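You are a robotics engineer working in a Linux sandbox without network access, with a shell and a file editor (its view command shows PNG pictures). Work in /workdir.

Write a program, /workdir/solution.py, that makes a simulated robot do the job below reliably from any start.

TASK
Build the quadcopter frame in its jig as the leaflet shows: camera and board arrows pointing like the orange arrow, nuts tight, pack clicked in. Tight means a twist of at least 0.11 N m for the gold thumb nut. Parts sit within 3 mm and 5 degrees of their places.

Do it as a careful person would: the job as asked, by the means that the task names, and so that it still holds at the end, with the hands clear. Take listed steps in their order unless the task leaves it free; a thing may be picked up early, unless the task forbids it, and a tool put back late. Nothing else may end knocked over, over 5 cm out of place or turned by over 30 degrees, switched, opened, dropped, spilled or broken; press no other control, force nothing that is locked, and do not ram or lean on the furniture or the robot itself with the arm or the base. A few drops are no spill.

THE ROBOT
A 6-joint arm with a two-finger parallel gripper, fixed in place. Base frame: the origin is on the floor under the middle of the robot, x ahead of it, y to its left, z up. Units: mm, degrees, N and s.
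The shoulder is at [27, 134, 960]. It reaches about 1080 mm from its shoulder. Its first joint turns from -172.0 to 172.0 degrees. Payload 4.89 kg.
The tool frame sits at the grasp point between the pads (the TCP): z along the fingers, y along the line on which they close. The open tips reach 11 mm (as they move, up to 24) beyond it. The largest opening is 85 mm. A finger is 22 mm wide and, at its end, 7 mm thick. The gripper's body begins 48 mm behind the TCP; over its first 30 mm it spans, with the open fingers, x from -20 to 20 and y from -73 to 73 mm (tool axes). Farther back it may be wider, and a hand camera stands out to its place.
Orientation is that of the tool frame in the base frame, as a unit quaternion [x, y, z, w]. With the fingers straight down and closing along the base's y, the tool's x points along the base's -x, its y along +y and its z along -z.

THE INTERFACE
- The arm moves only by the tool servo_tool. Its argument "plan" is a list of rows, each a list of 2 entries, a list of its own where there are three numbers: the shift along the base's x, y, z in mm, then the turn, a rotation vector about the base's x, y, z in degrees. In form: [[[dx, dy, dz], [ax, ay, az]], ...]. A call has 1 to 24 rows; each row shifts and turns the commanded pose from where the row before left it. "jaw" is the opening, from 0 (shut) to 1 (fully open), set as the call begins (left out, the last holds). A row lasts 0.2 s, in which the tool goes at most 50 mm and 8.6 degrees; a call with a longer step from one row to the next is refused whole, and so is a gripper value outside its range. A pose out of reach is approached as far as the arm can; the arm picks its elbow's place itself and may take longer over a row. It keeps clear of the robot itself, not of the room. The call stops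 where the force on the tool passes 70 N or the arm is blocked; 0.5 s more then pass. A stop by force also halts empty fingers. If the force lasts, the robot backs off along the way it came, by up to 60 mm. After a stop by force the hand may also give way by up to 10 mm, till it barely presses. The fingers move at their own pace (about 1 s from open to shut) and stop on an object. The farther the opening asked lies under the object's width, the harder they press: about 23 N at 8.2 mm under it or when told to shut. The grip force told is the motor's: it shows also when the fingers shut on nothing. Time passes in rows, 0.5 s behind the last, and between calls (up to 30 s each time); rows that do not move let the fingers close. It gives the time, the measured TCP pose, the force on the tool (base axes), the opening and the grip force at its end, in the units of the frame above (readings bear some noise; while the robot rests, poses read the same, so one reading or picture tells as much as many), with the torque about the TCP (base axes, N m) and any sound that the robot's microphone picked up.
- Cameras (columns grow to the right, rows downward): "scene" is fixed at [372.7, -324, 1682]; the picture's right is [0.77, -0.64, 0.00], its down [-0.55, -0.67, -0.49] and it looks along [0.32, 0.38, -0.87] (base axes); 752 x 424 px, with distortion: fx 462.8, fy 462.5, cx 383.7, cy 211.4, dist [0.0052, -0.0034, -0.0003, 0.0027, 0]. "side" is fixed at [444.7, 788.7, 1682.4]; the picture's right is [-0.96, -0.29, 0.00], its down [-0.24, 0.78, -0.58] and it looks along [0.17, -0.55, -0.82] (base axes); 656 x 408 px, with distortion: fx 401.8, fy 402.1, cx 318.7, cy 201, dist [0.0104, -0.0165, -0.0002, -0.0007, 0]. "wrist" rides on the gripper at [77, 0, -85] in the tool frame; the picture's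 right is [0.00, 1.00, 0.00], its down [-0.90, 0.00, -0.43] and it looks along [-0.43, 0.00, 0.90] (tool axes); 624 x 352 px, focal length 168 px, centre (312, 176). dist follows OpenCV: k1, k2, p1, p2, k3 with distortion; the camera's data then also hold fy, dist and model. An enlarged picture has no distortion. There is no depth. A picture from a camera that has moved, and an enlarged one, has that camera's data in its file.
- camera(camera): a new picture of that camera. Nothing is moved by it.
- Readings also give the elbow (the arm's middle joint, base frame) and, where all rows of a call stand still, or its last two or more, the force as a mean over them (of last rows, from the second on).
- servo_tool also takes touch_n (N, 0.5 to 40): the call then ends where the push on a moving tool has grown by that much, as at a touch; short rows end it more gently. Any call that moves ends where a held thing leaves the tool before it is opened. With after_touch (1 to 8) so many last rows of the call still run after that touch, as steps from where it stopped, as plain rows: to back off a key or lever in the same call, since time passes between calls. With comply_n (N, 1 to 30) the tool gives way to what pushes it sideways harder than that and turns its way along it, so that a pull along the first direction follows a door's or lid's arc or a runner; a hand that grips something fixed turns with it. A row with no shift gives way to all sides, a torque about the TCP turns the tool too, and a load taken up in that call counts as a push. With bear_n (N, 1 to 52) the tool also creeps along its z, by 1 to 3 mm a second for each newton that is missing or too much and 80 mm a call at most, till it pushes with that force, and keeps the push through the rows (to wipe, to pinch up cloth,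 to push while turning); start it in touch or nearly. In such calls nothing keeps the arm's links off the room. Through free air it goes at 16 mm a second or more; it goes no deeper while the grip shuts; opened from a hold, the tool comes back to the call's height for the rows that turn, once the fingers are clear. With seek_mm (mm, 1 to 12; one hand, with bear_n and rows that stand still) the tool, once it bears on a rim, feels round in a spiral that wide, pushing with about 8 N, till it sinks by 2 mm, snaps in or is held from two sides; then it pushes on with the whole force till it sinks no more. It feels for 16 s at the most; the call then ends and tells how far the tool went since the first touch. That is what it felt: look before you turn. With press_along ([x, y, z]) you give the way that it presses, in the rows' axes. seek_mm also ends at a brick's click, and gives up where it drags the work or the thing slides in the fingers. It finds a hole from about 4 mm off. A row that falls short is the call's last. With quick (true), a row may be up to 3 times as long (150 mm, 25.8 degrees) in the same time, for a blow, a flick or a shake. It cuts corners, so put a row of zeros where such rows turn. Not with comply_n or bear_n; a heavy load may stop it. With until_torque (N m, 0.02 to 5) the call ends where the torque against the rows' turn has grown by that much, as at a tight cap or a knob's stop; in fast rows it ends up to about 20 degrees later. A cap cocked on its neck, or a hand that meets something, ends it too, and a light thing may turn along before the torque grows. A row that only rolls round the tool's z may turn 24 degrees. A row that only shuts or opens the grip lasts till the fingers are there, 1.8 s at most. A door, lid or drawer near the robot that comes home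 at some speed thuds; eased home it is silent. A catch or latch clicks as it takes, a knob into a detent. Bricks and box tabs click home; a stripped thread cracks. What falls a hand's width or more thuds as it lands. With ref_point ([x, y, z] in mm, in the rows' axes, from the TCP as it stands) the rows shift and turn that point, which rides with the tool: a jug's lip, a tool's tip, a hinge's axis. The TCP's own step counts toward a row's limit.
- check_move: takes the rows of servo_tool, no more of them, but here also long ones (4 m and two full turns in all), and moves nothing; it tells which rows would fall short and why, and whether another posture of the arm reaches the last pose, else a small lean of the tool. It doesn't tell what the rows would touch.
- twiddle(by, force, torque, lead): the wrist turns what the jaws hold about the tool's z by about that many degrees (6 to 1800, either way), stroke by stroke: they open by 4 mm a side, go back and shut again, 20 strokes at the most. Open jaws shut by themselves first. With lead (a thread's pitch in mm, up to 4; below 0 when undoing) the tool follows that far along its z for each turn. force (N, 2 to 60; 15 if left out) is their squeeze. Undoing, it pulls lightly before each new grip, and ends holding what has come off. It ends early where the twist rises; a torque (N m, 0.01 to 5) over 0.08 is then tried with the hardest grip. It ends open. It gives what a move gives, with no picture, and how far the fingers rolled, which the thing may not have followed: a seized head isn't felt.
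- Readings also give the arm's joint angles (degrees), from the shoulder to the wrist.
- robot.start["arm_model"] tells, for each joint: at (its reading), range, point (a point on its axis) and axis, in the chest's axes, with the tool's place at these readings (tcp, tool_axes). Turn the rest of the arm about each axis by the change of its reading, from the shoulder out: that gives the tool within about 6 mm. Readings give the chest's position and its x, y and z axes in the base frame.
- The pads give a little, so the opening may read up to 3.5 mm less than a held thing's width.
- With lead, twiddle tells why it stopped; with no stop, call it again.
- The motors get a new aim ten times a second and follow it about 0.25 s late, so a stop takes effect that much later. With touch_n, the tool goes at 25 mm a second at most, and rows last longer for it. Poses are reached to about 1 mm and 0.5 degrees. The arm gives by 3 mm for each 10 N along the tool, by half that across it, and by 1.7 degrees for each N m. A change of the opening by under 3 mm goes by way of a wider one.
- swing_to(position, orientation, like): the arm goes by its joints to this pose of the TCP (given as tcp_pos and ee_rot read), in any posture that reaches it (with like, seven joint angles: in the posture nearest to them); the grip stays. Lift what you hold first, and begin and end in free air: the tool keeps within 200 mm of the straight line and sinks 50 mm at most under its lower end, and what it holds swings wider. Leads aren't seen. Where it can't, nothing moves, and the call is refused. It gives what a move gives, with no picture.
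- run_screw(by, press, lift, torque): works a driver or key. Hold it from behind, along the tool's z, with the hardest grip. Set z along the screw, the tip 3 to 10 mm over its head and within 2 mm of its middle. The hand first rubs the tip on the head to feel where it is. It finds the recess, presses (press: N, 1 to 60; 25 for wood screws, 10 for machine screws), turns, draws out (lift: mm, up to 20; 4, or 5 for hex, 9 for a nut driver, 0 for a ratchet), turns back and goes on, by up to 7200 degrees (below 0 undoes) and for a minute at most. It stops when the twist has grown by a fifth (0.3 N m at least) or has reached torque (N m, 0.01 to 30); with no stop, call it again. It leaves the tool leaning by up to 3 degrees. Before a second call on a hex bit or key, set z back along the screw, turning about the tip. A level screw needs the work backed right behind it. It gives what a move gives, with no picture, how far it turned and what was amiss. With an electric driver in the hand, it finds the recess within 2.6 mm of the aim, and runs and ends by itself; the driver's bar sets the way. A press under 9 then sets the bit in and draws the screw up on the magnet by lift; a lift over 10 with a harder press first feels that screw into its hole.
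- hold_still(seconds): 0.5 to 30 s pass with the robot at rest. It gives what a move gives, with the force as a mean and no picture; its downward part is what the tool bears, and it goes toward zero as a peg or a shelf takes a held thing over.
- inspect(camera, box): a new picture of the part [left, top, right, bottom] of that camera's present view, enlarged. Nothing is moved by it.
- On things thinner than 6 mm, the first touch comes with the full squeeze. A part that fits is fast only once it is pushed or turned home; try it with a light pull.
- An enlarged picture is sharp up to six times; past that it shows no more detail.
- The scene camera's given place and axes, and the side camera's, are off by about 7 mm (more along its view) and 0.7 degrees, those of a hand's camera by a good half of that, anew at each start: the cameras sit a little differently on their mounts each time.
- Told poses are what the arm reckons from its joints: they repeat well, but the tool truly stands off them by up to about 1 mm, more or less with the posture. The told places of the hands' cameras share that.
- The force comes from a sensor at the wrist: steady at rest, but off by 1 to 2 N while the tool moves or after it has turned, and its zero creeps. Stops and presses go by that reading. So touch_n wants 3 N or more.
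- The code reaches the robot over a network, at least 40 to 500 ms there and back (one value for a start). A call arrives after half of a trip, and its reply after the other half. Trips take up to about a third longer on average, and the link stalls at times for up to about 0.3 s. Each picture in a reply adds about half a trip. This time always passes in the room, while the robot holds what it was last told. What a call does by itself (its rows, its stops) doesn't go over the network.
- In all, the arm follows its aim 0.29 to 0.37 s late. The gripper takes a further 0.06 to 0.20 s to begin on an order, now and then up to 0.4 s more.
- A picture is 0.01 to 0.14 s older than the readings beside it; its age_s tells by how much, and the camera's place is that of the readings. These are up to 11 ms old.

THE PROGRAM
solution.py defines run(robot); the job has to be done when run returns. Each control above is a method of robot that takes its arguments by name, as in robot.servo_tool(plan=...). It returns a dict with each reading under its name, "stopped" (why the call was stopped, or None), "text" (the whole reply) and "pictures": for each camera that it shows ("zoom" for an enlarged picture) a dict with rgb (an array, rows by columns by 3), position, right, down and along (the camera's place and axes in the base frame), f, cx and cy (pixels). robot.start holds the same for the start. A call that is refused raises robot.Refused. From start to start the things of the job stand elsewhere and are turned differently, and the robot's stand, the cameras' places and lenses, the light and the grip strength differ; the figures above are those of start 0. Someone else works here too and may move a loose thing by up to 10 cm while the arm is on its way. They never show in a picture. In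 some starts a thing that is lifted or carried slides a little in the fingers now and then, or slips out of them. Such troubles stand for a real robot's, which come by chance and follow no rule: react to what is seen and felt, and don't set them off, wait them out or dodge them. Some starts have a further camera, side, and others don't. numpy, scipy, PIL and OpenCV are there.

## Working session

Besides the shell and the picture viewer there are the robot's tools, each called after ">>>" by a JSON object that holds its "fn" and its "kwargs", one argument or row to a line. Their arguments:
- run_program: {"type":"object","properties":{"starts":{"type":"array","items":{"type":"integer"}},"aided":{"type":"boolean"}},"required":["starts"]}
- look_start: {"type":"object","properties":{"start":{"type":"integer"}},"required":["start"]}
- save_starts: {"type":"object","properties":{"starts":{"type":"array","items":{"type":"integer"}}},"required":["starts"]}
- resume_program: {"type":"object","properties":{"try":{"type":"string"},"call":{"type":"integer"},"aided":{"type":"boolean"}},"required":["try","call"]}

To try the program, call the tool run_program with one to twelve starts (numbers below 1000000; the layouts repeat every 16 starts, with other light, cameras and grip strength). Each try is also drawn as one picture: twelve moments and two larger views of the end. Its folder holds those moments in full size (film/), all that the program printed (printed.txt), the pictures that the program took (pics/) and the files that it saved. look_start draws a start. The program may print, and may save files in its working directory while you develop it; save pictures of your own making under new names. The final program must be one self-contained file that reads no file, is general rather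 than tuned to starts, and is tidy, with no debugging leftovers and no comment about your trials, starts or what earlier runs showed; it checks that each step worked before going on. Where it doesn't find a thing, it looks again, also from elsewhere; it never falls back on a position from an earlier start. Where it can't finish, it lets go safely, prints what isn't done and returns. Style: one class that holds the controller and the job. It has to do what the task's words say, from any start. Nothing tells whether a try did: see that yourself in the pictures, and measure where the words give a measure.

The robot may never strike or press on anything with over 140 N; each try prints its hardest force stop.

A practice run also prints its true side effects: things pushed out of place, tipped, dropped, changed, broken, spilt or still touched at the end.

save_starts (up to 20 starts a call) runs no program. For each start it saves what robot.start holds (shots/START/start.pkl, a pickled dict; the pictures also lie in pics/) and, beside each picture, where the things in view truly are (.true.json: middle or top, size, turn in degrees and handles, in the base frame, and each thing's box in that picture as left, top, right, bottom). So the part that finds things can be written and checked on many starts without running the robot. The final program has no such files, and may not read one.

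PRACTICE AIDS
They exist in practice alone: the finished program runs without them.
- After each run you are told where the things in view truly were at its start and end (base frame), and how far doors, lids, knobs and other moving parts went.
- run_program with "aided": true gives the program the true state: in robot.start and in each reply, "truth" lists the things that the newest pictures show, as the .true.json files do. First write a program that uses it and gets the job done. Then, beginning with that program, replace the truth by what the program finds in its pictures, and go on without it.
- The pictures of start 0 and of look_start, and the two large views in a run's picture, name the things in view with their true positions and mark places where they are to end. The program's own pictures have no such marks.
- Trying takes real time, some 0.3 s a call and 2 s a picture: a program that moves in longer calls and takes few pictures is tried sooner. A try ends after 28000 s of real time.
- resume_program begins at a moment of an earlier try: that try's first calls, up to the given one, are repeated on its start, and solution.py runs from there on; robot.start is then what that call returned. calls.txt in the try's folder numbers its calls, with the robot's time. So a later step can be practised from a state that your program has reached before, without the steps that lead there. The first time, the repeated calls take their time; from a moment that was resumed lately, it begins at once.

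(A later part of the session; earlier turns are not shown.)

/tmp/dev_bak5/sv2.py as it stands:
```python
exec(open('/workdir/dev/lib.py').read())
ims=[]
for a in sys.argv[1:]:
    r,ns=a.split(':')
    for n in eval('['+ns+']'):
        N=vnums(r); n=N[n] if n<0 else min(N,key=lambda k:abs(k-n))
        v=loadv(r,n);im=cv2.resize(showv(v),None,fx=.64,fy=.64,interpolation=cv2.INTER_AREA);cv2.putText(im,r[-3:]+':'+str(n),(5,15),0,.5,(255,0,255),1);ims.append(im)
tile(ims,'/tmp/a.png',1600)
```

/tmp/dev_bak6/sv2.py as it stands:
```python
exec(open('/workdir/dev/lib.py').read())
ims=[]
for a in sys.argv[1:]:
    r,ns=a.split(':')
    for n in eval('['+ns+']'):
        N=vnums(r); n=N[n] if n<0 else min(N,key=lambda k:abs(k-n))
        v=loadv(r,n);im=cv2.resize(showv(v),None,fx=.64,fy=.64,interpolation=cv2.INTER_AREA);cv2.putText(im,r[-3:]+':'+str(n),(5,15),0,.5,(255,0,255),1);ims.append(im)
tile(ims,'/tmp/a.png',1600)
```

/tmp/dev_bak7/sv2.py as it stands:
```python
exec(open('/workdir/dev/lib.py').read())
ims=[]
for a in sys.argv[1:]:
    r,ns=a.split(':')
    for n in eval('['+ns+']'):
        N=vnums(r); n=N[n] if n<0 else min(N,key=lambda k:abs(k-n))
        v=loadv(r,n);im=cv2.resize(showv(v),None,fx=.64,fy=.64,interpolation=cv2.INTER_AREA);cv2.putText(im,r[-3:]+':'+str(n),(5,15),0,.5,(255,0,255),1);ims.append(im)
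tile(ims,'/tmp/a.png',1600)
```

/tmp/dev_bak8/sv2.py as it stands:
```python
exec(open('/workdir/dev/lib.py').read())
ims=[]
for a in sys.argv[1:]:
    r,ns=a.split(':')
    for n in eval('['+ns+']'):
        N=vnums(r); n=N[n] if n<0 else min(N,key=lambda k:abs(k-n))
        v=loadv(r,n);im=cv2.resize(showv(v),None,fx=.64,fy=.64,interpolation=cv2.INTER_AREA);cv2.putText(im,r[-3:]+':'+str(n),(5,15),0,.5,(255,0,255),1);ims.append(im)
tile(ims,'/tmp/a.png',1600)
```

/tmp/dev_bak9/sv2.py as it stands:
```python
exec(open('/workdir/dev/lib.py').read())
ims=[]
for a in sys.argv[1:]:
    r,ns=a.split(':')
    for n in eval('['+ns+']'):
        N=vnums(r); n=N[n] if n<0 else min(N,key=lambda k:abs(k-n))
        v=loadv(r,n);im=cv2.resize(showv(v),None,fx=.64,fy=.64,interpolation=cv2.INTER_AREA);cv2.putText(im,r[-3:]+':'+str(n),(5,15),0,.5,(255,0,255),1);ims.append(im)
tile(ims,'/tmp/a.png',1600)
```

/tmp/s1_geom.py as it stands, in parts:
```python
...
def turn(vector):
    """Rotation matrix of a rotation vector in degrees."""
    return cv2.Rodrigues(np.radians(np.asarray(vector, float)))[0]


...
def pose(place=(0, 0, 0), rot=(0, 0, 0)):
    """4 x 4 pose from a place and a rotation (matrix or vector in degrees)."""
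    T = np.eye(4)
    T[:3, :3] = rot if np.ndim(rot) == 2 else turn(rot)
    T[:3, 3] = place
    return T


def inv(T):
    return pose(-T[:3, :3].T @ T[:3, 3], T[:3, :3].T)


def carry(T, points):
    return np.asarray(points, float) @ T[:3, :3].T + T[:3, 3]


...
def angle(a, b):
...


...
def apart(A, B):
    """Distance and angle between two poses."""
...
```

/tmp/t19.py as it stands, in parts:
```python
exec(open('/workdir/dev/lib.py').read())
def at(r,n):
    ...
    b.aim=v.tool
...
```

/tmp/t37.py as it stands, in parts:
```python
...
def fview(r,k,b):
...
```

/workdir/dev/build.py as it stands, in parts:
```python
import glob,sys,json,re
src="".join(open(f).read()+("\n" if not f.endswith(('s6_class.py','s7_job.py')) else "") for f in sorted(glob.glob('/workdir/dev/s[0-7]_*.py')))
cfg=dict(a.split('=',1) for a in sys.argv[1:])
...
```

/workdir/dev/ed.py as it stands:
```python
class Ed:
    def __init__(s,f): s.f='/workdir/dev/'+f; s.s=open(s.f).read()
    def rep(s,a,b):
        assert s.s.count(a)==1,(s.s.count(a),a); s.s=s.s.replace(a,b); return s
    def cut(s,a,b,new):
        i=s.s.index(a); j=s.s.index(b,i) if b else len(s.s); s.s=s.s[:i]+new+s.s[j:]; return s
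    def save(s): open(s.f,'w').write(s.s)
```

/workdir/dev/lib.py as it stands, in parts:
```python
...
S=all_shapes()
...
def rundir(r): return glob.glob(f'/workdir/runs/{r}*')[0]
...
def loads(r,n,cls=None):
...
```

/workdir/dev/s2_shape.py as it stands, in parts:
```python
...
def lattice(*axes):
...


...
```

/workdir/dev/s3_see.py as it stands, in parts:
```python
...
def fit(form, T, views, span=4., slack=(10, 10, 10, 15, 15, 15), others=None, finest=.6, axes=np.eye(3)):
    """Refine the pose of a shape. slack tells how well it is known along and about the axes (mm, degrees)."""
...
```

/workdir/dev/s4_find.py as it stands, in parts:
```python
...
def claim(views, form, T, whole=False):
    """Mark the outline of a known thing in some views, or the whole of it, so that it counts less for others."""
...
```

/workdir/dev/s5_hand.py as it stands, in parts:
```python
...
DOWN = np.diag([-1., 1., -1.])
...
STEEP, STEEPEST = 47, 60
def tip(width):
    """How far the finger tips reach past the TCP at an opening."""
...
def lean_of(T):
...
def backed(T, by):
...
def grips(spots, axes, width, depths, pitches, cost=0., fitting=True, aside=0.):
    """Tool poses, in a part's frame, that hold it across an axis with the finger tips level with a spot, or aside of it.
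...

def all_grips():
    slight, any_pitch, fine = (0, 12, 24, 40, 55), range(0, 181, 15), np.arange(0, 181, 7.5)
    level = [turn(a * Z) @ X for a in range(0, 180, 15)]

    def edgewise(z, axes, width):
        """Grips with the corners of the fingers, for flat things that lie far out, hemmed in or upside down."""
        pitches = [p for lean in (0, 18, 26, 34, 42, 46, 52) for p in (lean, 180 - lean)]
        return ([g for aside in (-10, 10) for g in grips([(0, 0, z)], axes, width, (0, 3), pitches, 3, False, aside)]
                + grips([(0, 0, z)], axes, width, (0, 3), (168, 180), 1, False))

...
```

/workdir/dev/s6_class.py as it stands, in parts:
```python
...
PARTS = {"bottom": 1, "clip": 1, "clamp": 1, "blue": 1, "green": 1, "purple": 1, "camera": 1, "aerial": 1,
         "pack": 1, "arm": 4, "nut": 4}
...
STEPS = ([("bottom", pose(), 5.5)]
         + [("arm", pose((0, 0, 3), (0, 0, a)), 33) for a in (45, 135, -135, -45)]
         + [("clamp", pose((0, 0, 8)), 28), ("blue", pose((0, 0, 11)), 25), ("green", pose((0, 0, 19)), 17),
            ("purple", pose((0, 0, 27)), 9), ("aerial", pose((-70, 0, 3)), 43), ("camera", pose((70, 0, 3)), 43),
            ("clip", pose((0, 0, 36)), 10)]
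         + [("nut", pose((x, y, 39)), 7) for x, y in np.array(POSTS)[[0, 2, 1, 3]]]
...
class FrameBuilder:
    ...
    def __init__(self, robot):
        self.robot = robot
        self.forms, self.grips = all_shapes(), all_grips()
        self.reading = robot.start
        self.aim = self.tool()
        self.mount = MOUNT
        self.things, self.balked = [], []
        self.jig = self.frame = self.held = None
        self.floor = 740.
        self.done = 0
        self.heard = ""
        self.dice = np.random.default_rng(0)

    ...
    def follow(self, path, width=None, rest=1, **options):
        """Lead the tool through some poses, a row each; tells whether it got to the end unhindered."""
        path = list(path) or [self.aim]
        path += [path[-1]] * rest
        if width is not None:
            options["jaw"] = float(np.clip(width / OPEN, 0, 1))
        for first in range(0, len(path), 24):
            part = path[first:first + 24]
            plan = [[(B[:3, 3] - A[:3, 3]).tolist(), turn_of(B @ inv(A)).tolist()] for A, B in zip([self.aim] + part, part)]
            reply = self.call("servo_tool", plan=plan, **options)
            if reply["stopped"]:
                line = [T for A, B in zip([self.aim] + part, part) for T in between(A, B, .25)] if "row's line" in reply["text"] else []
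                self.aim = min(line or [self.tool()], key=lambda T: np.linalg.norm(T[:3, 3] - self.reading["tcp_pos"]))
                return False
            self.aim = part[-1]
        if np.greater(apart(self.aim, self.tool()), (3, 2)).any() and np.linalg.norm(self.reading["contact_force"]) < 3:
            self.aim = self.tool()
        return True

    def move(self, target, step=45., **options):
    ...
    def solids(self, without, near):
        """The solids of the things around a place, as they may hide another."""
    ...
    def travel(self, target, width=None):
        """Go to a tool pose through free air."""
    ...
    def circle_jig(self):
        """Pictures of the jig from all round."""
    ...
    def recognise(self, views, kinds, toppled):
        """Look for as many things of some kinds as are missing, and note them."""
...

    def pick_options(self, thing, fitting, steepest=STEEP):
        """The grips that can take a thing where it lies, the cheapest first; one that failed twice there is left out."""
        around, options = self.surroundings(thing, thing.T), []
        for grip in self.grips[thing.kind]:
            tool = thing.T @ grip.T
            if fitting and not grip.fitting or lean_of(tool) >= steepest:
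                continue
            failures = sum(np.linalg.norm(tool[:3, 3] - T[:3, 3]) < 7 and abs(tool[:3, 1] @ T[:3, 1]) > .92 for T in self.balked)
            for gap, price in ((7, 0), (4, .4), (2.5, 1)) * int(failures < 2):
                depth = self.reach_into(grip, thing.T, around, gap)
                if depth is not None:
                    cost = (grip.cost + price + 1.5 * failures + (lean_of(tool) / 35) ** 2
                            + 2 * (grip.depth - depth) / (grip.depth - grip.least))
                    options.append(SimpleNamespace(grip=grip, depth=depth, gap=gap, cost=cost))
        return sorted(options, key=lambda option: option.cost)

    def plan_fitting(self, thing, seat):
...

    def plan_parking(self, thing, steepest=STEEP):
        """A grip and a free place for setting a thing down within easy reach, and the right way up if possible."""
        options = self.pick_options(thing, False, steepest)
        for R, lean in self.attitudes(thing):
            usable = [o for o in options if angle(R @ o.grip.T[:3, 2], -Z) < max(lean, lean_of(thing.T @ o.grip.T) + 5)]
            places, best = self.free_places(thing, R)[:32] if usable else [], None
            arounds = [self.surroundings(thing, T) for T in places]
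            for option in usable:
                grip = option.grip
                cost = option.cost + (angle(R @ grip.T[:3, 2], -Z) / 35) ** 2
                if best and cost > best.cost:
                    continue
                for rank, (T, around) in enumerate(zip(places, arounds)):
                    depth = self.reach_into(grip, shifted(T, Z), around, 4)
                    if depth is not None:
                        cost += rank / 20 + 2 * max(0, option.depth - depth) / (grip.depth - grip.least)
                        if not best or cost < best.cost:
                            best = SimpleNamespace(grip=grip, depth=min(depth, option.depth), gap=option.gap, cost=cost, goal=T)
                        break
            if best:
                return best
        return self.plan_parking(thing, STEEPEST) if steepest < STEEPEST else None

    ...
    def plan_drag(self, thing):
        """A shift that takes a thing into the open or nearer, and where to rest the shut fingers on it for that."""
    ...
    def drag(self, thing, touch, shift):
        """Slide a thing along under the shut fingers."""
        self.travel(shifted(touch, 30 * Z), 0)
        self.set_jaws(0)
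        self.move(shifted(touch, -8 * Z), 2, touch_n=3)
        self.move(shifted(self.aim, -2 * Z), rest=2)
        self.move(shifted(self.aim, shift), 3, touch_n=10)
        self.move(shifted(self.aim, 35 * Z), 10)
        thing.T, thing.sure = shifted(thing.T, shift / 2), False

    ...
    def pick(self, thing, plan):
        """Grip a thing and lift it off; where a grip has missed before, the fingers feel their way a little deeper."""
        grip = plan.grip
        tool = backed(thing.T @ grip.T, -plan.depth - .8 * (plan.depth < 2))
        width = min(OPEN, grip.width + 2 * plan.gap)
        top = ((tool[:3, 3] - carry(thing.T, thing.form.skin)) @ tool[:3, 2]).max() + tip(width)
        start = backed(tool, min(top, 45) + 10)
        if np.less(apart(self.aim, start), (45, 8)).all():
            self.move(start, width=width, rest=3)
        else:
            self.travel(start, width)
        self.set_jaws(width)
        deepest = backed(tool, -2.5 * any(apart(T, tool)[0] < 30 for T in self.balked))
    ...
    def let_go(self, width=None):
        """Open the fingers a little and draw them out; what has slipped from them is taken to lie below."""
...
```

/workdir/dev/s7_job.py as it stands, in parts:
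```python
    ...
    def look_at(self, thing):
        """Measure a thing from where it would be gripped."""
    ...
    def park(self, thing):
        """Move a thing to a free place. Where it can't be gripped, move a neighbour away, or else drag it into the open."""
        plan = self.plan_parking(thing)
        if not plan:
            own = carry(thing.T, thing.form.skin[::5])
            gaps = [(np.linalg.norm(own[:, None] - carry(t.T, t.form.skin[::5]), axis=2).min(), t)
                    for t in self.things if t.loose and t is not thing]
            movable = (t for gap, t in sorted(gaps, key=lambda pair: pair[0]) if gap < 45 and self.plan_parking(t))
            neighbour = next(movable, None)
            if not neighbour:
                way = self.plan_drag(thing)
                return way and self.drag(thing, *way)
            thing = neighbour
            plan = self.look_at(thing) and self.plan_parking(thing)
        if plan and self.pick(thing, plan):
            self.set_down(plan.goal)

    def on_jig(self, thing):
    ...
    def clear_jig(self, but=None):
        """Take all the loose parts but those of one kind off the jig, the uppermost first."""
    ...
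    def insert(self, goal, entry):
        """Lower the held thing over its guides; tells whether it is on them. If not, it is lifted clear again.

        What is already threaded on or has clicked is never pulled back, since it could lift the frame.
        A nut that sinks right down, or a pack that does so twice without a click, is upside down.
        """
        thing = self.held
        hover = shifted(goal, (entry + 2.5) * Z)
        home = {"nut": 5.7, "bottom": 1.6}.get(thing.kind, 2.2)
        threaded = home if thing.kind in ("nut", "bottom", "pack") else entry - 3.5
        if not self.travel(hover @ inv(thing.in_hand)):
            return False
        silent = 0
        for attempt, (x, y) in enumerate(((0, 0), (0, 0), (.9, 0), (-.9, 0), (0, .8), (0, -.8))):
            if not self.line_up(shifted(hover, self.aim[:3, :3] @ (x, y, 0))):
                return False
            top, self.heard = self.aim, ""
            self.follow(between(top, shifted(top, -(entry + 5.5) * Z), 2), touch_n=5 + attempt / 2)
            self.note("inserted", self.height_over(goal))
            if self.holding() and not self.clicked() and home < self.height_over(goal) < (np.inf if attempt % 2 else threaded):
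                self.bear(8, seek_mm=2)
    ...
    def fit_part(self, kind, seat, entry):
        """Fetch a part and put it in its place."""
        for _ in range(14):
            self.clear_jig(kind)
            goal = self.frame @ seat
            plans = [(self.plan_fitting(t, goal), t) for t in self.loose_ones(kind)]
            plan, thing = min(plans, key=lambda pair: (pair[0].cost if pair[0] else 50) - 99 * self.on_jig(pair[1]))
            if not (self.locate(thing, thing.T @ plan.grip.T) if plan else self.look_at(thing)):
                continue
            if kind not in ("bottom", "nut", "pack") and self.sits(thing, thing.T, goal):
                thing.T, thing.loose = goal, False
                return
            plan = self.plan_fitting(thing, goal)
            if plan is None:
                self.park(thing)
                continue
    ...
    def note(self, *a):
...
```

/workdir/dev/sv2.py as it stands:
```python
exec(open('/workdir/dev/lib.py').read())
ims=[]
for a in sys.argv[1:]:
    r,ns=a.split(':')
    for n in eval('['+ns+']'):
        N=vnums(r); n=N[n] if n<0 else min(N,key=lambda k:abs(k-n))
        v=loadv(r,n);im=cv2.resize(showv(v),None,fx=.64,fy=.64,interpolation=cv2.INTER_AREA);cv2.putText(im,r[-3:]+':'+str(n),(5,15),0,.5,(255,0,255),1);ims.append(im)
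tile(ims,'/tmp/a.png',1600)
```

View /tmp/a.png

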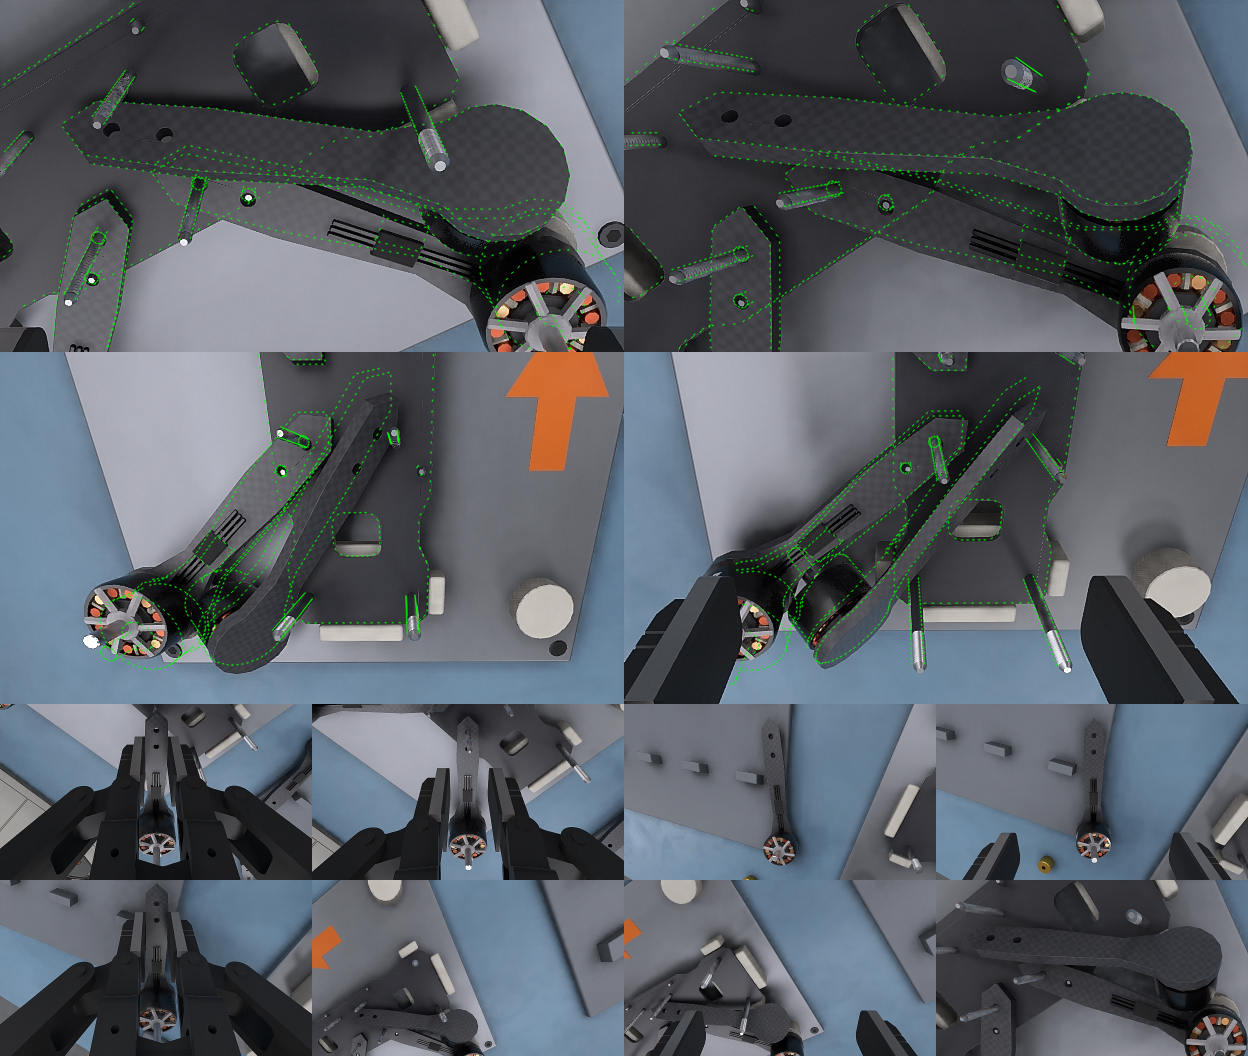

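```bash
cd /workdir/dev; cat > /tmp/e43.py <<'E'
import sys; sys.path.insert(0,'/workdir/dev')
from ed import Ed
e=Ed('s5_hand.py')
e.rep('''def all_grips():
''','''def improvised_grips(form, T):
    """Grips from above on a shape at pose T, wherever the fingers would meet it at two spots that face each other."""
    found = []
    leans = [0 * X] + [lean * turn(a * Z) @ X for lean in (15, 30) for a in range(0, 360, 45)]
    for lean, yaw in itertools.product(leans, range(0, 180, 10)):
        R = T[:3, :3].T @ turn(lean) @ turn(yaw * Z) @ DOWN
        points, middle = form.skin @ R, form.middle @ R
        for x in np.arange(points[:, 0].min() - 4, points[:, 0].max() + 4, 7):
            strip = points[abs(points[:, 0] - x) < 13]
            inner = abs(strip[:, 0] - x) < 10
            for z in strip[inner, 2].min(initial=np.inf) + np.array([2, 5, 9, 14])[:4 * inner.any()]:
                held = strip[inner & (strip[:, 2] < z)]
                low, high = held[:, 1].min(), held[:, 1].max()
                if not 3 < high - low < 75 or np.ptp(strip[strip[:, 2] < z + 3, 1]) > high - low + 1.5:
                    continue
                left, right = (held[abs(held[:, 1] - y) < .8].mean(0) for y in (low, high))
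                skew = angle(right - left, Y)
                cost = skew / 15 + np.linalg.norm((left + right) / 2 - middle) / 25 + abs(left[0] + right[0] - 2 * x) / 10
                if skew < 32:
                    found += [SimpleNamespace(T=pose(rot=R) @ pose((x, (low + high) / 2, z - tip(high - low)), spin * Z),
                                              width=high - low, least=0, depth=3, fitting=False, cost=cost) for spin in (0, 180)]
    return found


def all_grips():
''')
e.save()
e=Ed('s6_class.py')
e.rep('''    def pick_options(self, thing, fitting, steepest=STEEP):''','''    def pick_options(self, thing, fitting, steepest=STEEP, improvised=()):''')
e.rep('''        for grip in self.grips[thing.kind]:
''','''        for grip in improvised or self.grips[thing.kind]:
''')
e.rep('''        return sorted(options, key=lambda option: option.cost)
''','''        return sorted(options, key=lambda option: option.cost)[:80 if improvised else None]
''')
e.rep('''    def plan_parking(self, thing, steepest=STEEP):''','''    def plan_parking(self, thing, steepest=STEEP, improvised=()):''')
e.rep('''        options = self.pick_options(thing, False, steepest)
''','''        options = self.pick_options(thing, False, steepest, improvised)
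''')
e.save()
e=Ed('s7_job.py')
e.rep('''Where it can't be gripped, move a neighbour away, or else drag it into the open."""''','''Where no usual grip fits, move a neighbour away, improvise a grip, or drag it out."""''')
e.rep('''            if not neighbour:
                way = self.plan_drag(thing)
                return way and self.drag(thing, *way)
            thing = neighbour
            plan = self.look_at(thing) and self.plan_parking(thing)
''','''            if neighbour:
                thing = neighbour
                plan = self.look_at(thing) and self.plan_parking(thing)
            else:
                plan = self.plan_parking(thing, STEEPEST, improvised_grips(thing.form, thing.T))
                way = (not plan or self.dice.random() < .25) and self.plan_drag(thing)
                if way:
                    return self.drag(thing, *way)
''')
e.save()
E
python /tmp/e43.py; cat > /tmp/t38.py <<'E'
exec(open('/tmp/t19.py').read().split('if __name__')[0])
print({k:len(f.skin) for k,f in S.items()})
cases=[(loads('034_start408',208),'arm'),(at('029_start295',497)[0],'clamp'),(at('029_start301',601)[0],'nut')]
for b,kind in cases:
    t=[t for t in b.things if t.kind==kind and t.loose and b.on_jig(t)][0]
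    t0=time.process_time();G=improvised_grips(t.form,t.T);t1=time.process_time()
    O=b.pick_options(t,False,STEEPEST,G);t2=time.process_time()
    print(kind,'catalogue',len(b.pick_options(t,False,STEEPEST)),len(G),len(O),'%.1f %.1f'%(t1-t0,t2-t1))
    for o in O[:6]: print('  tip',carry(o.grip.T,tip(o.grip.width)*Z).round(1),'y',o.grip.T[:3,1].round(2),'w%.1f d%.1f gap%s c%.1f/%.1f lean%.0f'%(o.grip.width,o.depth,o.gap,o.grip.cost,o.cost,lean_of(t.T@o.grip.T)))
    t0=time.process_time();p=b.plan_parking(t,STEEPEST,G)
    print('  plan',p and (carry(p.grip.T,tip(p.grip.width)*Z).round(1),p.grip.width,p.depth,round(lean_of(t.T@p.grip.T)),round(lean_of(p.goal@p.grip.T)),round(angle(p.goal[:3,2],Z))),'%.1f'%(time.process_time()-t0))
E
python /tmp/t38.py; cat tail_dev.py | sed -n 1,30p; sed -n 95,150p tail_dev.py; cat build.py
```

```text
{'jig': 9770, 'leaflet': 9400, 'arm tray': 3312, 'plate tray': 2446, 'board tray': 3707, 'bottom': 1201, 'arm': 637, 'clamp': 331, 'blue': 360, 'green': 370, 'purple': 392, 'camera': 801, 'aerial': 820, 'clip': 1025, 'nut': 88, 'pack': 980}
arm catalogue 0 1236 80 0.3 4.1
  tip [113.8   1.1   7. ] y [ 0.54 -0.76 -0.38] w32.0 d3.0 gap7 c2.1/2.3 lean15
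  tip [113.8   1.1   7. ] y [-0.54  0.76  0.38] w32.0 d3.0 gap7 c2.1/2.3 lean15
  tip [110.   -1.3   7.7] y [ 0.29 -0.87 -0.41] w33.2 d3.0 gap7 c1.9/2.7 lean30
  tip [110.   -1.3   7.7] y [-0.29  0.87  0.41] w33.2 d3.0 gap7 c1.9/2.7 lean30
  tip [113.8   1.1   7. ] y [ 0.54 -0.76 -0.38] w32.0 d3.0 gap4 c2.1/2.7 lean15
  tip [113.8   1.1   7. ] y [-0.54  0.76  0.38] w32.0 d3.0 gap4 c2.1/2.7 lean15
  plan (array([60.2,  3.8,  4.3]), np.float64(4.941852531724209), np.float64(2.5620221950240465), 15, 23, 96) 4.3
clamp catalogue 0 2354 80 0.3 8.6
  tip [20.4 -0.1 -2.6] y [-0.14 -0.97 -0.19] w55.9 d3.0 gap7 c2.2/2.2 lean0
  tip [20.4 -0.1 -2.6] y [0.14 0.97 0.19] w55.9 d3.0 gap7 c2.2/2.2 lean0
  tip [29.5  0.2  1.1] y [ 0.02 -0.99 -0.13] w54.0 d3.0 gap7 c2.6/2.6 lean0
  tip [29.5  0.2  1.1] y [-0.02  0.99  0.13] w54.0 d3.0 gap7 c2.6/2.6 lean0
  tip [20.4 -0.1 -2.6] y [-0.14 -0.97 -0.19] w55.9 d3.0 gap4 c2.2/2.6 lean0
  tip [20.4 -0.1 -2.6] y [0.14 0.97 0.19] w55.9 d3.0 gap4 c2.2/2.6 lean0
  plan (array([ 5.8, -0. ,  2.2]), np.float64(54.17351475148643), np.float64(0.2104531900285796), 15, 6, 0) 8.5
nut catalogue 0 4260 0 0.2 12.4
  plan None 12.5


# ======== development harness (not part of the final file)
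import os, pickle, time, json, traceback, functools
np.set_printoptions(suppress=True, linewidth=200, precision=2)
STATE = ("aim", "mount", "things", "jig", "frame", "held", "floor", "done")
CFG = __CFG__


def fmt(a):
    if isinstance(a, np.ndarray) and a.shape == (4, 4):
        return f"[{a[:3, 3].round(2)} {turn_of(a).round(1)}]"
    if isinstance(a, SimpleNamespace):
        if hasattr(a, "kind"):
            return f"<{a.kind} {carry(a.T, a.form.middle).round(1)} yaw {heading(a.T[:3, 0]):.0f} tilt {angle(a.T[:3, 2], Z):.0f}>"
        if hasattr(a, "grip"):
            return f"<plan w{a.grip.width} at{a.grip.T[:3, 3].round(0)} pitch{a.grip.pitch} d{a.depth:.1f} gap{a.gap} c{a.cost:.1f}>"
        if hasattr(a, "score"):
            return f"<fit {a.score:.2f} m{getattr(a, 'merit', 0):.2f} seen{a.seen:.0f} {fmt(a.T)}>"
        return "<..>"
    if isinstance(a, float):
        return f"{a:.2f}"
    if isinstance(a, (list, tuple)):
        return "(" + ",".join(fmt(x) for x in a[:5]) + ")"
    return str(a)


class Dev(FrameBuilder):
    n = 0
    level = 0
    def in_place(self, thing, goal):
        if thing.kind == "nut" and getattr(self, "skipped", False):
            r = super().in_place(thing, shifted(goal, 3 * Z))
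            return r
        return super().in_place(thing, goal)

    def checkpoint(self):
        state = {k: v for k, v in vars(self).items() if k not in ("robot", "forms", "grips", "reading")}
        forms = [t.form for t in self.things]
        for t in self.things:
            t.form = None
        pickle.dump(state, open(f"state{self.n}.pkl", "wb"))
        for t, f in zip(self.things, forms):
            t.form = f
        self.note("CHECKPOINT", self.n, "done", self.done, "cpu %.0f" % time.process_time())
        if self.done >= CFG.get("stop", 99):
            raise RuntimeError("dev stop")


def traced(name):
    f = getattr(Dev, name)

    @functools.wraps(f)
    def g(self, *a, **k):
        before = [fmt(x) for x in a]
        self.level += 1
        try:
            r = f(self, *a, **k)
        finally:
            self.level -= 1
        self.note(name, *before, "->", r, *([a[0]] if name == "examine" else []), *([self.held.in_hand] if name == "see_held" and self.held else []))
        return r
    setattr(Dev, name, g)


for _n in ("examine", "best_fit", "pick", "plan_parking", "see_held", "insert", "park", "fit_part", "set_down", "put_aside", "tighten", "loose_ones", "plan_drag", "drag", "look_round", *CFG.get("trace", ())):
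    if hasattr(FrameBuilder, _n):
        traced(_n)


def run(robot):
    b = Dev(robot)
    if robot.start["time_s"] > 1:
        vars(b).update(pickle.loads(bytes.fromhex(CFG["state"])))
        b.level = 0
        for t in b.things:
            t.form = b.forms[t.kind]
    try:
        if CFG.get("exp"):
            exec(CFG["exp"], globals(), {"b": b, "self": b})
        else:
            b.work() if hasattr(b, "work") else b.build()
    except Exception:
        print(traceback.format_exc()[-120:])
        b.note(traceback.format_exc())
    print("done", b.done, "calls", b.n, "time", b.reading["time_s"], "cpu", time.process_time())
import glob,sys,json,re
src="".join(open(f).read()+("\n" if not f.endswith(('s6_class.py','s7_job.py')) else "") for f in sorted(glob.glob('/workdir/dev/s[0-7]_*.py')))
cfg=dict(a.split('=',1) for a in sys.argv[1:])
if 'final' in cfg:
    src=src[:src.index("\n    def note(self")]
    src="".join(l for l in src.splitlines(True) if not re.match(r"\s*self\.(note|checkpoint)\(",l))
    src=src.replace("STEPS[self.done:]:\n            self.fit_part","STEPS:\n            self.fit_part")
    open('/workdir/solution.py','w').write(src+open('/workdir/dev/tail_final.py').read())
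else:
    if 'stop' in cfg: cfg['stop']=int(cfg['stop'])
    if 'trace' in cfg: cfg['trace']=cfg['trace'].split(',')
    if 'exp' in cfg: cfg['exp']=open(cfg['exp']).read()
    if 'state' in cfg:
        r,n=cfg['state'].split(':'); cfg['state']=open(glob.glob(f'/workdir/runs/{r}*/state{n}.pkl')[0],'rb').read().hex()
    open('/workdir/solution.py','w').write(src+open('/workdir/dev/tail_dev.py').read().replace('__CFG__',repr(cfg)))
compile(open('/workdir/solution.py').read(),'solution.py','exec')
```

```bash
cd /workdir/dev; cat > /tmp/e44.py <<'E'
import sys; sys.path.insert(0,'/workdir/dev')
from ed import Ed
e=Ed('s5_hand.py')
e.rep('''                skew = angle(right - left, Y)
                cost = skew / 15 + np.linalg.norm((left + right) / 2 - middle) / 25 + abs(left[0] + right[0] - 2 * x) / 10
''','''                skew, spot = angle(right - left, Y), (left + right) / 2
                cost = skew / 15 + np.linalg.norm(spot - middle) / 40 + abs(spot[0] - x) / 5 + 3 / (z + .3 - max(left[2], right[2]))
''')
e.save()
e=Ed('s6_class.py')
e.rep('''[:80 if improvised else None]''','''[:40 if improvised else None]''')
e.save()
e=Ed('tail_dev.py')
e.rep('''pitch{a.grip.pitch}''','''pitch{getattr(a.grip, 'pitch', 'IMPROVISED')}''')
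e.save()
E
python /tmp/e44.py; sed -i 's/O\[:6\]/O[:40:4]/; s/,(at(.029_start301.,601)\[0\],.nut.)//' /tmp/t38.py; python /tmp/t38.py | tail -n +2
cat > /tmp/t39.py <<'E'
exec(open('/tmp/t37.py').read().split('if __name__')[0])
r='034_start408';b=loads(r,208);keep=list(b.things);b.things=[t for t in keep if t.kind not in PARTS];b.done=0
V=[fview(r,k,b) for k in [*range(2,17),17,20]]
for t in b.things: claim(V,t.form,t.T,t.kind=='leaflet')
for kinds in (list(PARTS)[:-2],list(PARTS)[-2:]): b.recognise(V,kinds,False)
new=[t for t in b.things if t.loose and t.kind!='bottom' and (t.kind!='arm' or t.T[0,3]>850 and t.T[1,3]>250)]
for t in new:
    t.sure=True
    if t.kind=='nut' and np.linalg.norm(t.T[:2,3]-(838,33))<9: t.T=pose((661,258,740))
print([(t.kind,*carry(t.T,t.form.middle).round().tolist()) for t in new])
b.things=keep+new;b.done=3
state={k:v for k,v in vars(b).items() if k not in ('robot','forms','grips','reading')}
for x in b.things: x.form=None
pickle.dump(state,open(rundir(r)+'/state209.pkl','wb'))
E
python /tmp/t39.py; python build.py tight=0 stop=5 state=034_start408:209
```

```text
arm catalogue 0 1236 40 0.3 4.0
  tip [110.6  -1.2   9.1] y [ 0.37 -0.91 -0.21] w32.3 d3.0 gap7 c2.1/2.9 lean30
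  tip [110.6  -1.2   9.1] y [-0.37  0.91  0.21] w32.3 d3.0 gap4 c2.1/3.3 lean30
  tip [116.9   6.   11.3] y [ 0.8  -0.55 -0.22] w31.0 d3.0 gap7 c3.7/3.9 lean15
  tip [104.1  -3.6   7.9] y [-0.37  0.91  0.21] w32.3 d3.0 gap4 c2.8/4.0 lean30
  tip [114.1   2.2   8.8] y [ 0.56 -0.82 -0.08] w31.7 d3.0 gap7 c3.4/4.1 lean30
  tip [111.8   0.7   4.6] y [-0.52  0.84  0.16] w32.0 d3.0 gap7 c3.6/4.3 lean30
  tip [60.2  3.8  4.3] y [-0.06 -0.48 -0.88] w4.9 d2.6 gap7 c4.0/4.5 lean15
  tip [103.6  -2.6   9.1] y [ 0.66 -0.74 -0.11] w38.3 d3.0 gap7 c3.8/4.5 lean30
  tip [113.8   1.1   7. ] y [ 0.54 -0.76 -0.38] w32.0 d3.0 gap7 c4.4/4.6 lean15
  tip [60.2  3.8  4.3] y [-0.06 -0.48 -0.88] w4.9 d3.0 gap4 c4.0/4.6 lean15
  plan (array([60.2,  3.8,  4.3]), np.float64(4.941852531724209), np.float64(2.5620221950240465), 15, 23, 96) 4.1
clamp catalogue 0 2354 40 0.3 8.2
  tip [20.4 -0.1 -2.6] y [-0.14 -0.97 -0.19] w55.9 d3.0 gap7 c4.1/4.1 lean0
  tip [22.3  0.2  0.6] y [ 0.02 -0.99 -0.13] w54.2 d3.0 gap2.5 c3.7/4.7 lean0
  tip [29.5  0.2  1.1] y [ 0.02 -0.99 -0.13] w54.0 d3.0 gap7 c4.9/4.9 lean0
  tip [27.9 -0.5 -3. ] y [-0.14 -0.97 -0.19] w54.7 d0.8 gap7 c3.6/5.1 lean0
  tip [11.   1.3 -3.9] y [-0.14 -0.97 -0.19] w56.3 d0.2 gap7 c2.6/5.2 lean30
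  tip [14.8  0.1  0.9] y [ 0.02 -0.99 -0.13] w54.3 d0.4 gap7 c3.6/5.3 lean0
  tip [25.3 -1.3  0.7] y [-0.14 -0.97 -0.19] w55.5 d2.8 gap7 c5.1/5.4 lean15
  tip [11.   1.3 -3.9] y [-0.14 -0.97 -0.19] w56.3 d0.2 gap4 c2.6/5.6 lean30
  tip [7.3 0.1 1.2] y [ 0.02 -0.99 -0.13] w54.2 d1.1 gap4 c4.1/5.8 lean0
  tip [29.5  0.2  1.1] y [ 0.02 -0.99 -0.13] w54.0 d3.0 gap2.5 c4.9/5.9 lean0
  plan (array([14.8,  0.1,  0.9]), np.float64(54.29928166148261), np.float64(0.3838089633904616), 0, 8, 12) 9.0
[('clamp', 864.0, -152.0, 760.0), ('purple', 784.0, -328.0, 759.0), ('aerial', 784.0, -199.0, 755.0), ('camera', 835.0, -438.0, 755.0), ('pack', 679.0, -417.0, 754.0), ('green', 864.0, -327.0, 759.0), ('blue', 864.0, -244.0, 759.0), ('clip', 607.0, -184.0, 759.0), ('nut', 1003.0, -200.0, 746.0), ('nut', 661.0, 258.0, 746.0), ('nut', 711.0, -122.0, 752.0), ('arm', 917.0, 377.0, 764.0), ('nut', 719.0, -71.0, 748.0)]
```

>>> {"fn": "resume_program", "kwargs": {
  "try": "034_start408",
  "call": 206
}}

```text
start 408: the program ran to its end; ended at 590 s after 76 calls; force stops 0; side effects: none; picture: runs/035_start408/film.png
truly, at the start (base frame, mm): studded bottom plate middle [591.0, 204.0, 775.0], turned -90.0 degrees; motor arm middle [918.0, 377.0, 763.0], turned 63.0 degrees; motor arm middle [767.0, 57.0, 765.0], turned -64.0 degrees; motor arm middle [799.0, 350.0, 775.0], turned 50.0 degrees; motor arm middle [771.0, 230.0, 766.0], turned -163.0 degrees; red clamp plate middle [865.0, -152.0, 759.0], turned -90.0 degrees; blue speed controller middle [865.0, -245.0, 759.0], turned 0.0 degrees; green flight controller middle [865.0, -328.0, 759.0], turned 90.0 degrees; purple video board middle [785.0, -328.0, 759.0], turned -90.0 degrees; orange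 camera mount middle [836.0, -439.0, 756.0], turned 42.0 degrees; blue aerial mount middle [786.0, -200.0, 755.0], turned 167.0 degrees; clip plate middle [608.0, -184.0, 759.0], turned 70.0 degrees; gold thumb nut middle [838.0, 33.0, 751.0], turned 112.0 degrees; gold thumb nut middle [712.0, -122.0, 751.0], turned -131.0 degrees; gold thumb nut middle [719.0, -71.0, 747.0], turned -6.0 degrees; gold thumb nut middle [1004.0, -201.0, 745.0], turned 163.0 degrees
truly, at the end (base frame, mm): studded bottom plate middle [796.0, 50.0, 781.0], turned -91.0 degrees; motor arm middle [638.0, 498.0, 759.0], turned 61.0 degrees; motor arm middle [848.0, 95.0, 781.0], turned 42.0 degrees; motor arm middle [845.0, 1.0, 781.0], turned -45.0 degrees; motor arm middle [624.0, 307.0, 751.0], turned 84.0 degrees; red clamp plate middle [865.0, -152.0, 759.0], turned -90.0 degrees; blue speed controller middle [865.0, -245.0, 759.0], turned 0.0 degrees; green flight controller middle [865.0, -328.0, 759.0], turned 90.0 degrees; purple video board middle [785.0, -328.0, 759.0], turned -90.0 degrees; orange camera mount middle [836.0, -439.0, 756.0], turned 42.0 degrees; blue aerial mount middle [786.0, -200.0, 755.0], turned 167.0 degrees; clip plate middle [608.0, -184.0, 759.0], turned 70.0 degrees; gold thumb nut middle [661.0, 258.0, 745.0], turned 69.0 degrees; gold thumb nut middle [712.0, -122.0, 751.0], turned -131.0 degrees; gold thumb nut middle [719.0, -71.0, 747.0], turned -6.0 degrees; gold thumb nut middle [1004.0, -201.0, 745.0], turned 163.0 degrees
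Stopped, as 'scene'. Not fitted: arm, arm, clamp, blue, green, purple, aerial, camera, clip, nut, nut, nut, nut, pack
done 3 calls 76 time 589.3 cpu 15.441896928
```

```bash
cd /workdir/dev; cut -c1-200 /workdir/runs/035_start408/log.txt | grep -v "fit \|best_fit\|loose_ones" | sed 's/M \[[^]]*\]//; s/servo_tool//' | tr -s ' ' | tail -62; python sv2.py "035_start408:*range(-20,0)"
```

```text
 47 517.6 CHECKPOINT 47 done 3 cpu 5
 51 526.4 examine <arm [824.6 88.2 758.6] yaw 56 tilt 133> [[791.57 46.69 866.27] [-155.8 -90. 0.1]] -> True <arm [824.6 88.3 757.7] yaw 55 tilt 135>
 51 526.4 plan_parking <arm [824.6 88.3 757.7] yaw 55 tilt 135> 60 -> None
 51 526.4 plan_parking <arm [824.6 88.3 757.7] yaw 55 tilt 135> -> None
 51 526.4 plan_parking <arm [824.6 88.3 757.7] yaw 55 tilt 135> 60 (<..>,<..>,<..>,<..>,<..>) -> <plan w30.977878979543448 at[120. 18. -9.] pitchIMPROVISED d3.0 gap7 c5.2>
 57 547.1 see_held -> <..> [[ 76.58 -87.63 28.7 ] [-24.8 -29.4 124.1]]
 57 547.1 pick <arm [824.6 88.3 757.7] yaw 55 tilt 135> <plan w30.977878979543448 at[120. 18. -9.] pitchIMPROVISED d3.0 gap7 c5.2> -> True
 61 558.2 set_down [[597.88 242.47 749.5 ] [90.2 73.1 59.8]] -> None
 61 558.2 park <arm [824.6 88.3 757.7] yaw 55 tilt 135> -> None
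 65 564.8 examine <arm [917.2 377. 763.7] yaw 63 tilt 5> [[904.36 351.68 772.69] [-90.2 148.9 8.5]] -> True <arm [917.5 377. 762.9] yaw 62 tilt 4>
 71 576.7 see_held -> <..> [[43.08 0.73 16.54] [ 1.3 -168.1 -0.2]]
 71 576.7 pick <arm [917.5 377. 762.9] yaw 62 tilt 4> <plan w15.6 at[39. 0. 26.] pitch12 d0.4 gap7 c3.7> -> True
 71 576.7 Traceback (most recent call last):
 File "solution.py", line 1855, in work
 self.build()
 ~~~~~~~~~~^^
 File "solution.py", line 1848, in build
 self.fit_part(kind, seat, entry)
 ~~~~~~~~~~~~~^^^^^^^^^^^^^^^^^^^
 File "solution.py", line 1990, in g
 r = f(self, *a, **k)
 File "solution.py", line 1827, in fit_part
 if not self.insert(plan.goal, entry):
 ~~~~~~~~~~~^^^^^^^^^^^^^^^^^^
 File "solution.py", line 1990, in g
 r = f(self, *a, **k)
 File "solution.py", line 1933, in insert
 self.rng = np.random.default_rng(int(self.robot.start["pictures"]["scene"]["rgb"].sum()))
 ~~~~~~~~~~~~~~~~~~~~~~~~~~~~^^^^^^^^^
KeyError: 'scene'

 75 587.1 set_down [[605.08 438.93 749.22] [-1.1 4.6 61.1]] -> None
 75 587.1 put_aside -> None
```

View /tmp/a.png

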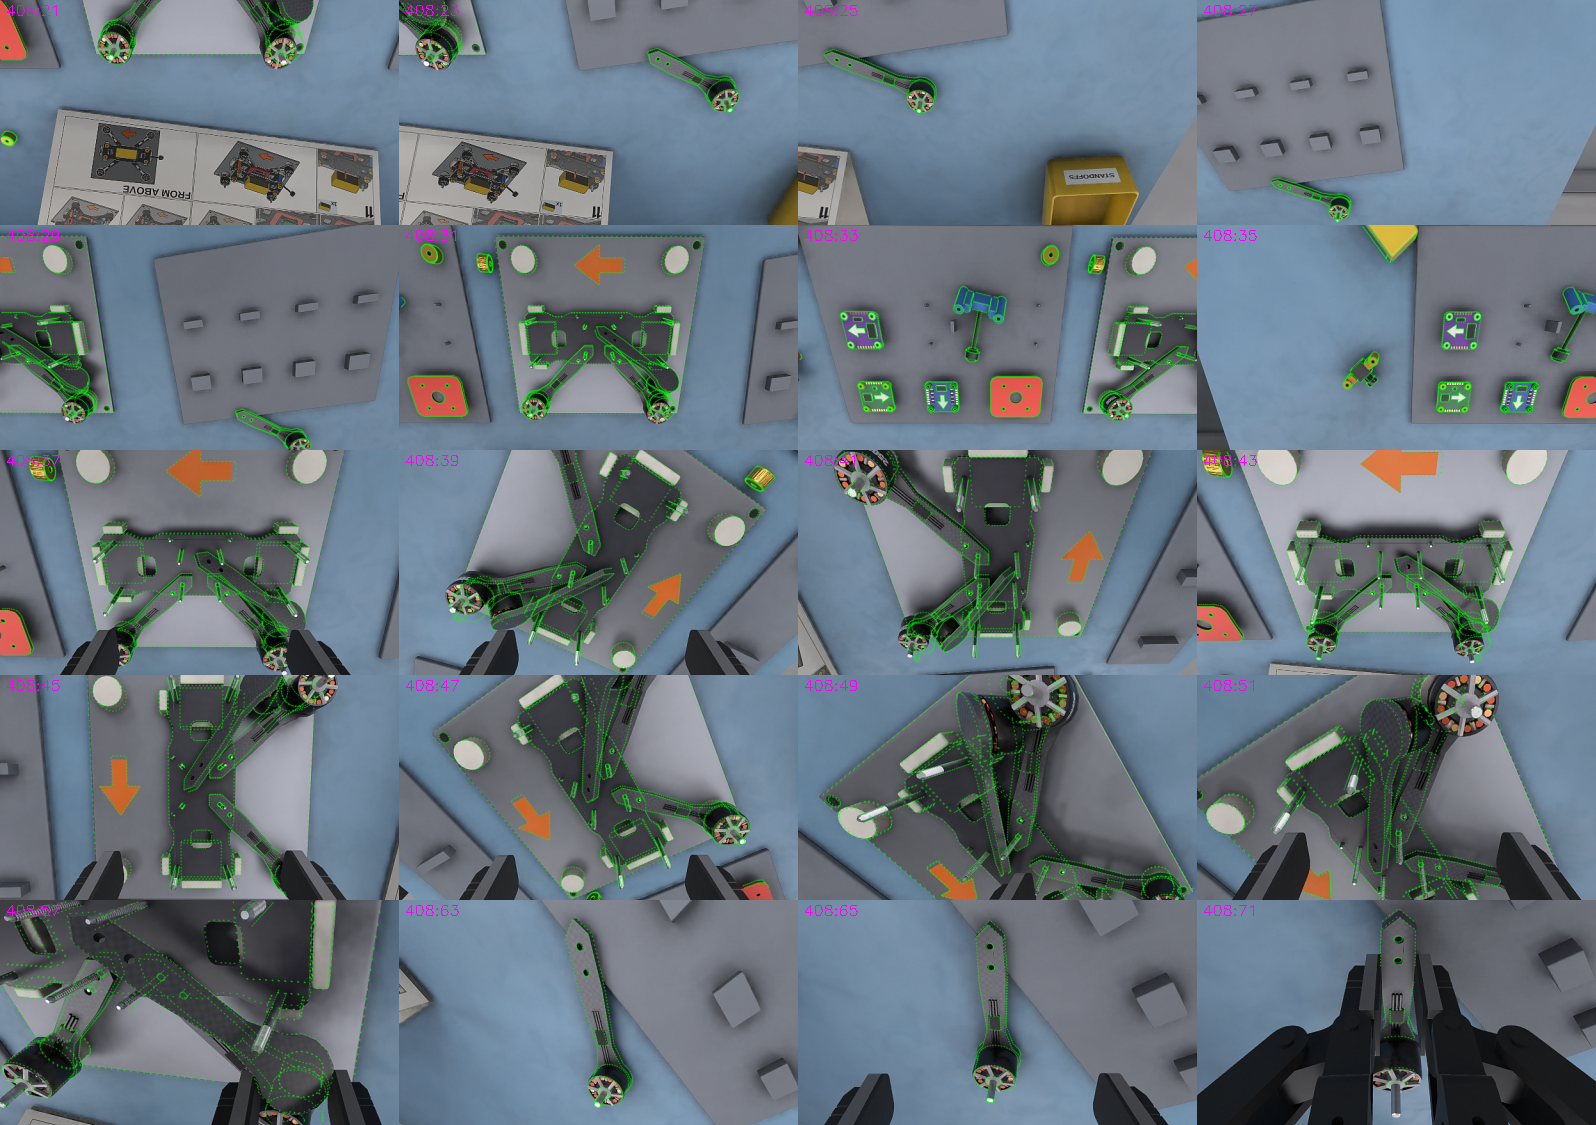

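```bash
cd /workdir/dev; cat > /tmp/e45.py <<'E'
import sys; sys.path.insert(0,'/workdir/dev')
from ed import Ed
e=Ed('tail_dev.py')
e.rep('''int(self.robot.start["pictures"]["scene"]["rgb"].sum())''','''int(sum(p["rgb"].sum() for k, p in self.robot.start["pictures"].items() if k == "scene"))''')
e.save()
e=Ed('s6_class.py')
e.rep('''        self.done = 0
''','''        self.done = 0
        self.jostled = False
''')
e.rep('''        """Slide a thing along under the shut fingers."""
''','''        """Slide a thing along under the shut fingers."""
        self.jostled |= self.done > 0 and self.on_jig(thing)
''')
e.rep('''        grip = plan.grip
        tool = backed(thing.T @ grip.T, -plan.depth - .8 * (plan.depth < 2))
''','''        self.jostled |= self.done > 0 and self.on_jig(thing)
        grip = plan.grip
        tool = backed(thing.T @ grip.T, -plan.depth - .8 * (plan.depth < 2))
''')
e.save()
e=Ed('s7_job.py')
e.rep('''        if not self.travel(hover @ inv(thing.in_hand)):
            return False
''','''        start = hover @ inv(thing.in_hand)
        if not (self.move(start, 4) if np.less(apart(self.aim, start), (14, 8)).all() else self.travel(start)):
            return False
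''')
e.rep('''    def in_place(self, thing, goal):
''','''    def reseat_frame(self):
        """Pulling a stray part off the frame can lift the frame out of the jig; look, and if it has, set it back."""
        plate = next(t for t in self.things if t.kind == "bottom")
        for _ in range(3):
            views, others = self.circle_jig(), self.solids(plate, self.frame[:3, 3])
            flat = fit(plate.form, self.frame, views, 2, (1, 1, .02, .01, .01, 1), others)
            starts = [self.frame @ pose(2.5 * Z, (a, b, 0)) for a, b in lattice((-4, 0, 4), (-1.5, 0, 1.5))]
            raised = max((fit(plate.form, T, views, 4, (3, 3, 3, 4, 2, 2), others) for T in starts), key=lambda f: f.score)
            self.note("reseat", flat, raised, inv(self.frame) @ raised.T)
            if raised.score < max(.35, 1.15 * flat.score) or carry(inv(self.frame) @ raised.T, plate.form.middle)[2] < plate.form.middle[2] + 1:
                self.frame = flat.T if flat.score > .45 else self.frame
                break
            plate.T = raised.T
            options = self.pick_options(plate, True)
            if options and self.pick(plate, options[0]):
                self.insert(self.frame, STEPS[0][2])
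                self.let_go()
        plate.T, plate.sure, self.jostled = self.frame, True, False

    def in_place(self, thing, goal):
''')
e.rep('''            self.clear_jig(kind)
            goal = self.frame @ seat
''','''            self.clear_jig(kind)
            if self.jostled:
                self.reseat_frame()
            goal = self.frame @ seat
''')
e.save()
E
python /tmp/e45.py; python build.py tight=0 stop=6 state=034_start408:209
```

```text
(no output)
```

>>> {"fn": "resume_program", "kwargs": {
  "try": "034_start408",
  "call": 206
}}

```text
start 408: the program ran to its end; ended at 2548 s after 864 calls; force stops 0; side effects: none; picture: runs/036_start408/film.png
truly, at the start (base frame, mm): studded bottom plate middle [591.0, 204.0, 775.0], turned -90.0 degrees; motor arm middle [918.0, 377.0, 763.0], turned 63.0 degrees; motor arm middle [767.0, 57.0, 765.0], turned -64.0 degrees; motor arm middle [799.0, 350.0, 775.0], turned 50.0 degrees; motor arm middle [771.0, 230.0, 766.0], turned -163.0 degrees; red clamp plate middle [865.0, -152.0, 759.0], turned -90.0 degrees; blue speed controller middle [865.0, -245.0, 759.0], turned 0.0 degrees; green flight controller middle [865.0, -328.0, 759.0], turned 90.0 degrees; purple video board middle [785.0, -328.0, 759.0], turned -90.0 degrees; orange camera mount middle [836.0, -439.0, 756.0], turned 42.0 degrees; blue aerial mount middle [786.0, -200.0, 755.0], turned 167.0 degrees; clip plate middle [608.0, -184.0, 759.0], turned 70.0 degrees; gold thumb nut middle [838.0, 33.0, 751.0], turned 112.0 degrees; gold thumb nut middle [712.0, -122.0, 751.0], turned -131.0 degrees; gold thumb nut middle [719.0, -71.0, 747.0], turned -6.0 degrees; gold thumb nut middle [1004.0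, -201.0, 745.0], turned 163.0 degrees
truly, at the end (base frame, mm): studded bottom plate middle [810.0, 49.0, 783.0], turned -90.0 degrees; motor arm middle [744.0, 93.0, 774.0], turned 136.0 degrees; motor arm middle [861.0, 97.0, 782.0], turned 44.0 degrees; motor arm middle [861.0, 2.0, 782.0], turned -44.0 degrees; motor arm middle [746.0, 8.0, 774.0], turned -135.0 degrees; red clamp plate middle [609.0, -350.0, 741.0], turned -90.0 degrees; blue speed controller middle [865.0, -245.0, 759.0], turned 0.0 degrees; green flight controller middle [865.0, -328.0, 759.0], turned 90.0 degrees; purple video board middle [785.0, -328.0, 759.0], turned -90.0 degrees; orange camera mount middle [836.0, -439.0, 756.0], turned 42.0 degrees; blue aerial mount middle [786.0, -200.0, 755.0], turned 167.0 degrees; clip plate middle [608.0, -184.0, 759.0], turned 70.0 degrees; gold thumb nut middle [661.0, 258.0, 745.0], turned 69.0 degrees; gold thumb nut middle [712.0, -122.0, 751.0], turned -132.0 degrees; gold thumb nut middle [719.0, -71.0, 747.0], turned -6.0 degrees; gold thumb nut middle [1004.0, -201.0, 745.0], turned 163.0 degrees
Stopped, as the clamp could not be fitted. Not fitted: clamp, blue, green, purple, aerial, camera, clip, nut, nut, nut, nut, pack
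done 5 calls 864 time 2547.4 cpu 102.485380608
```

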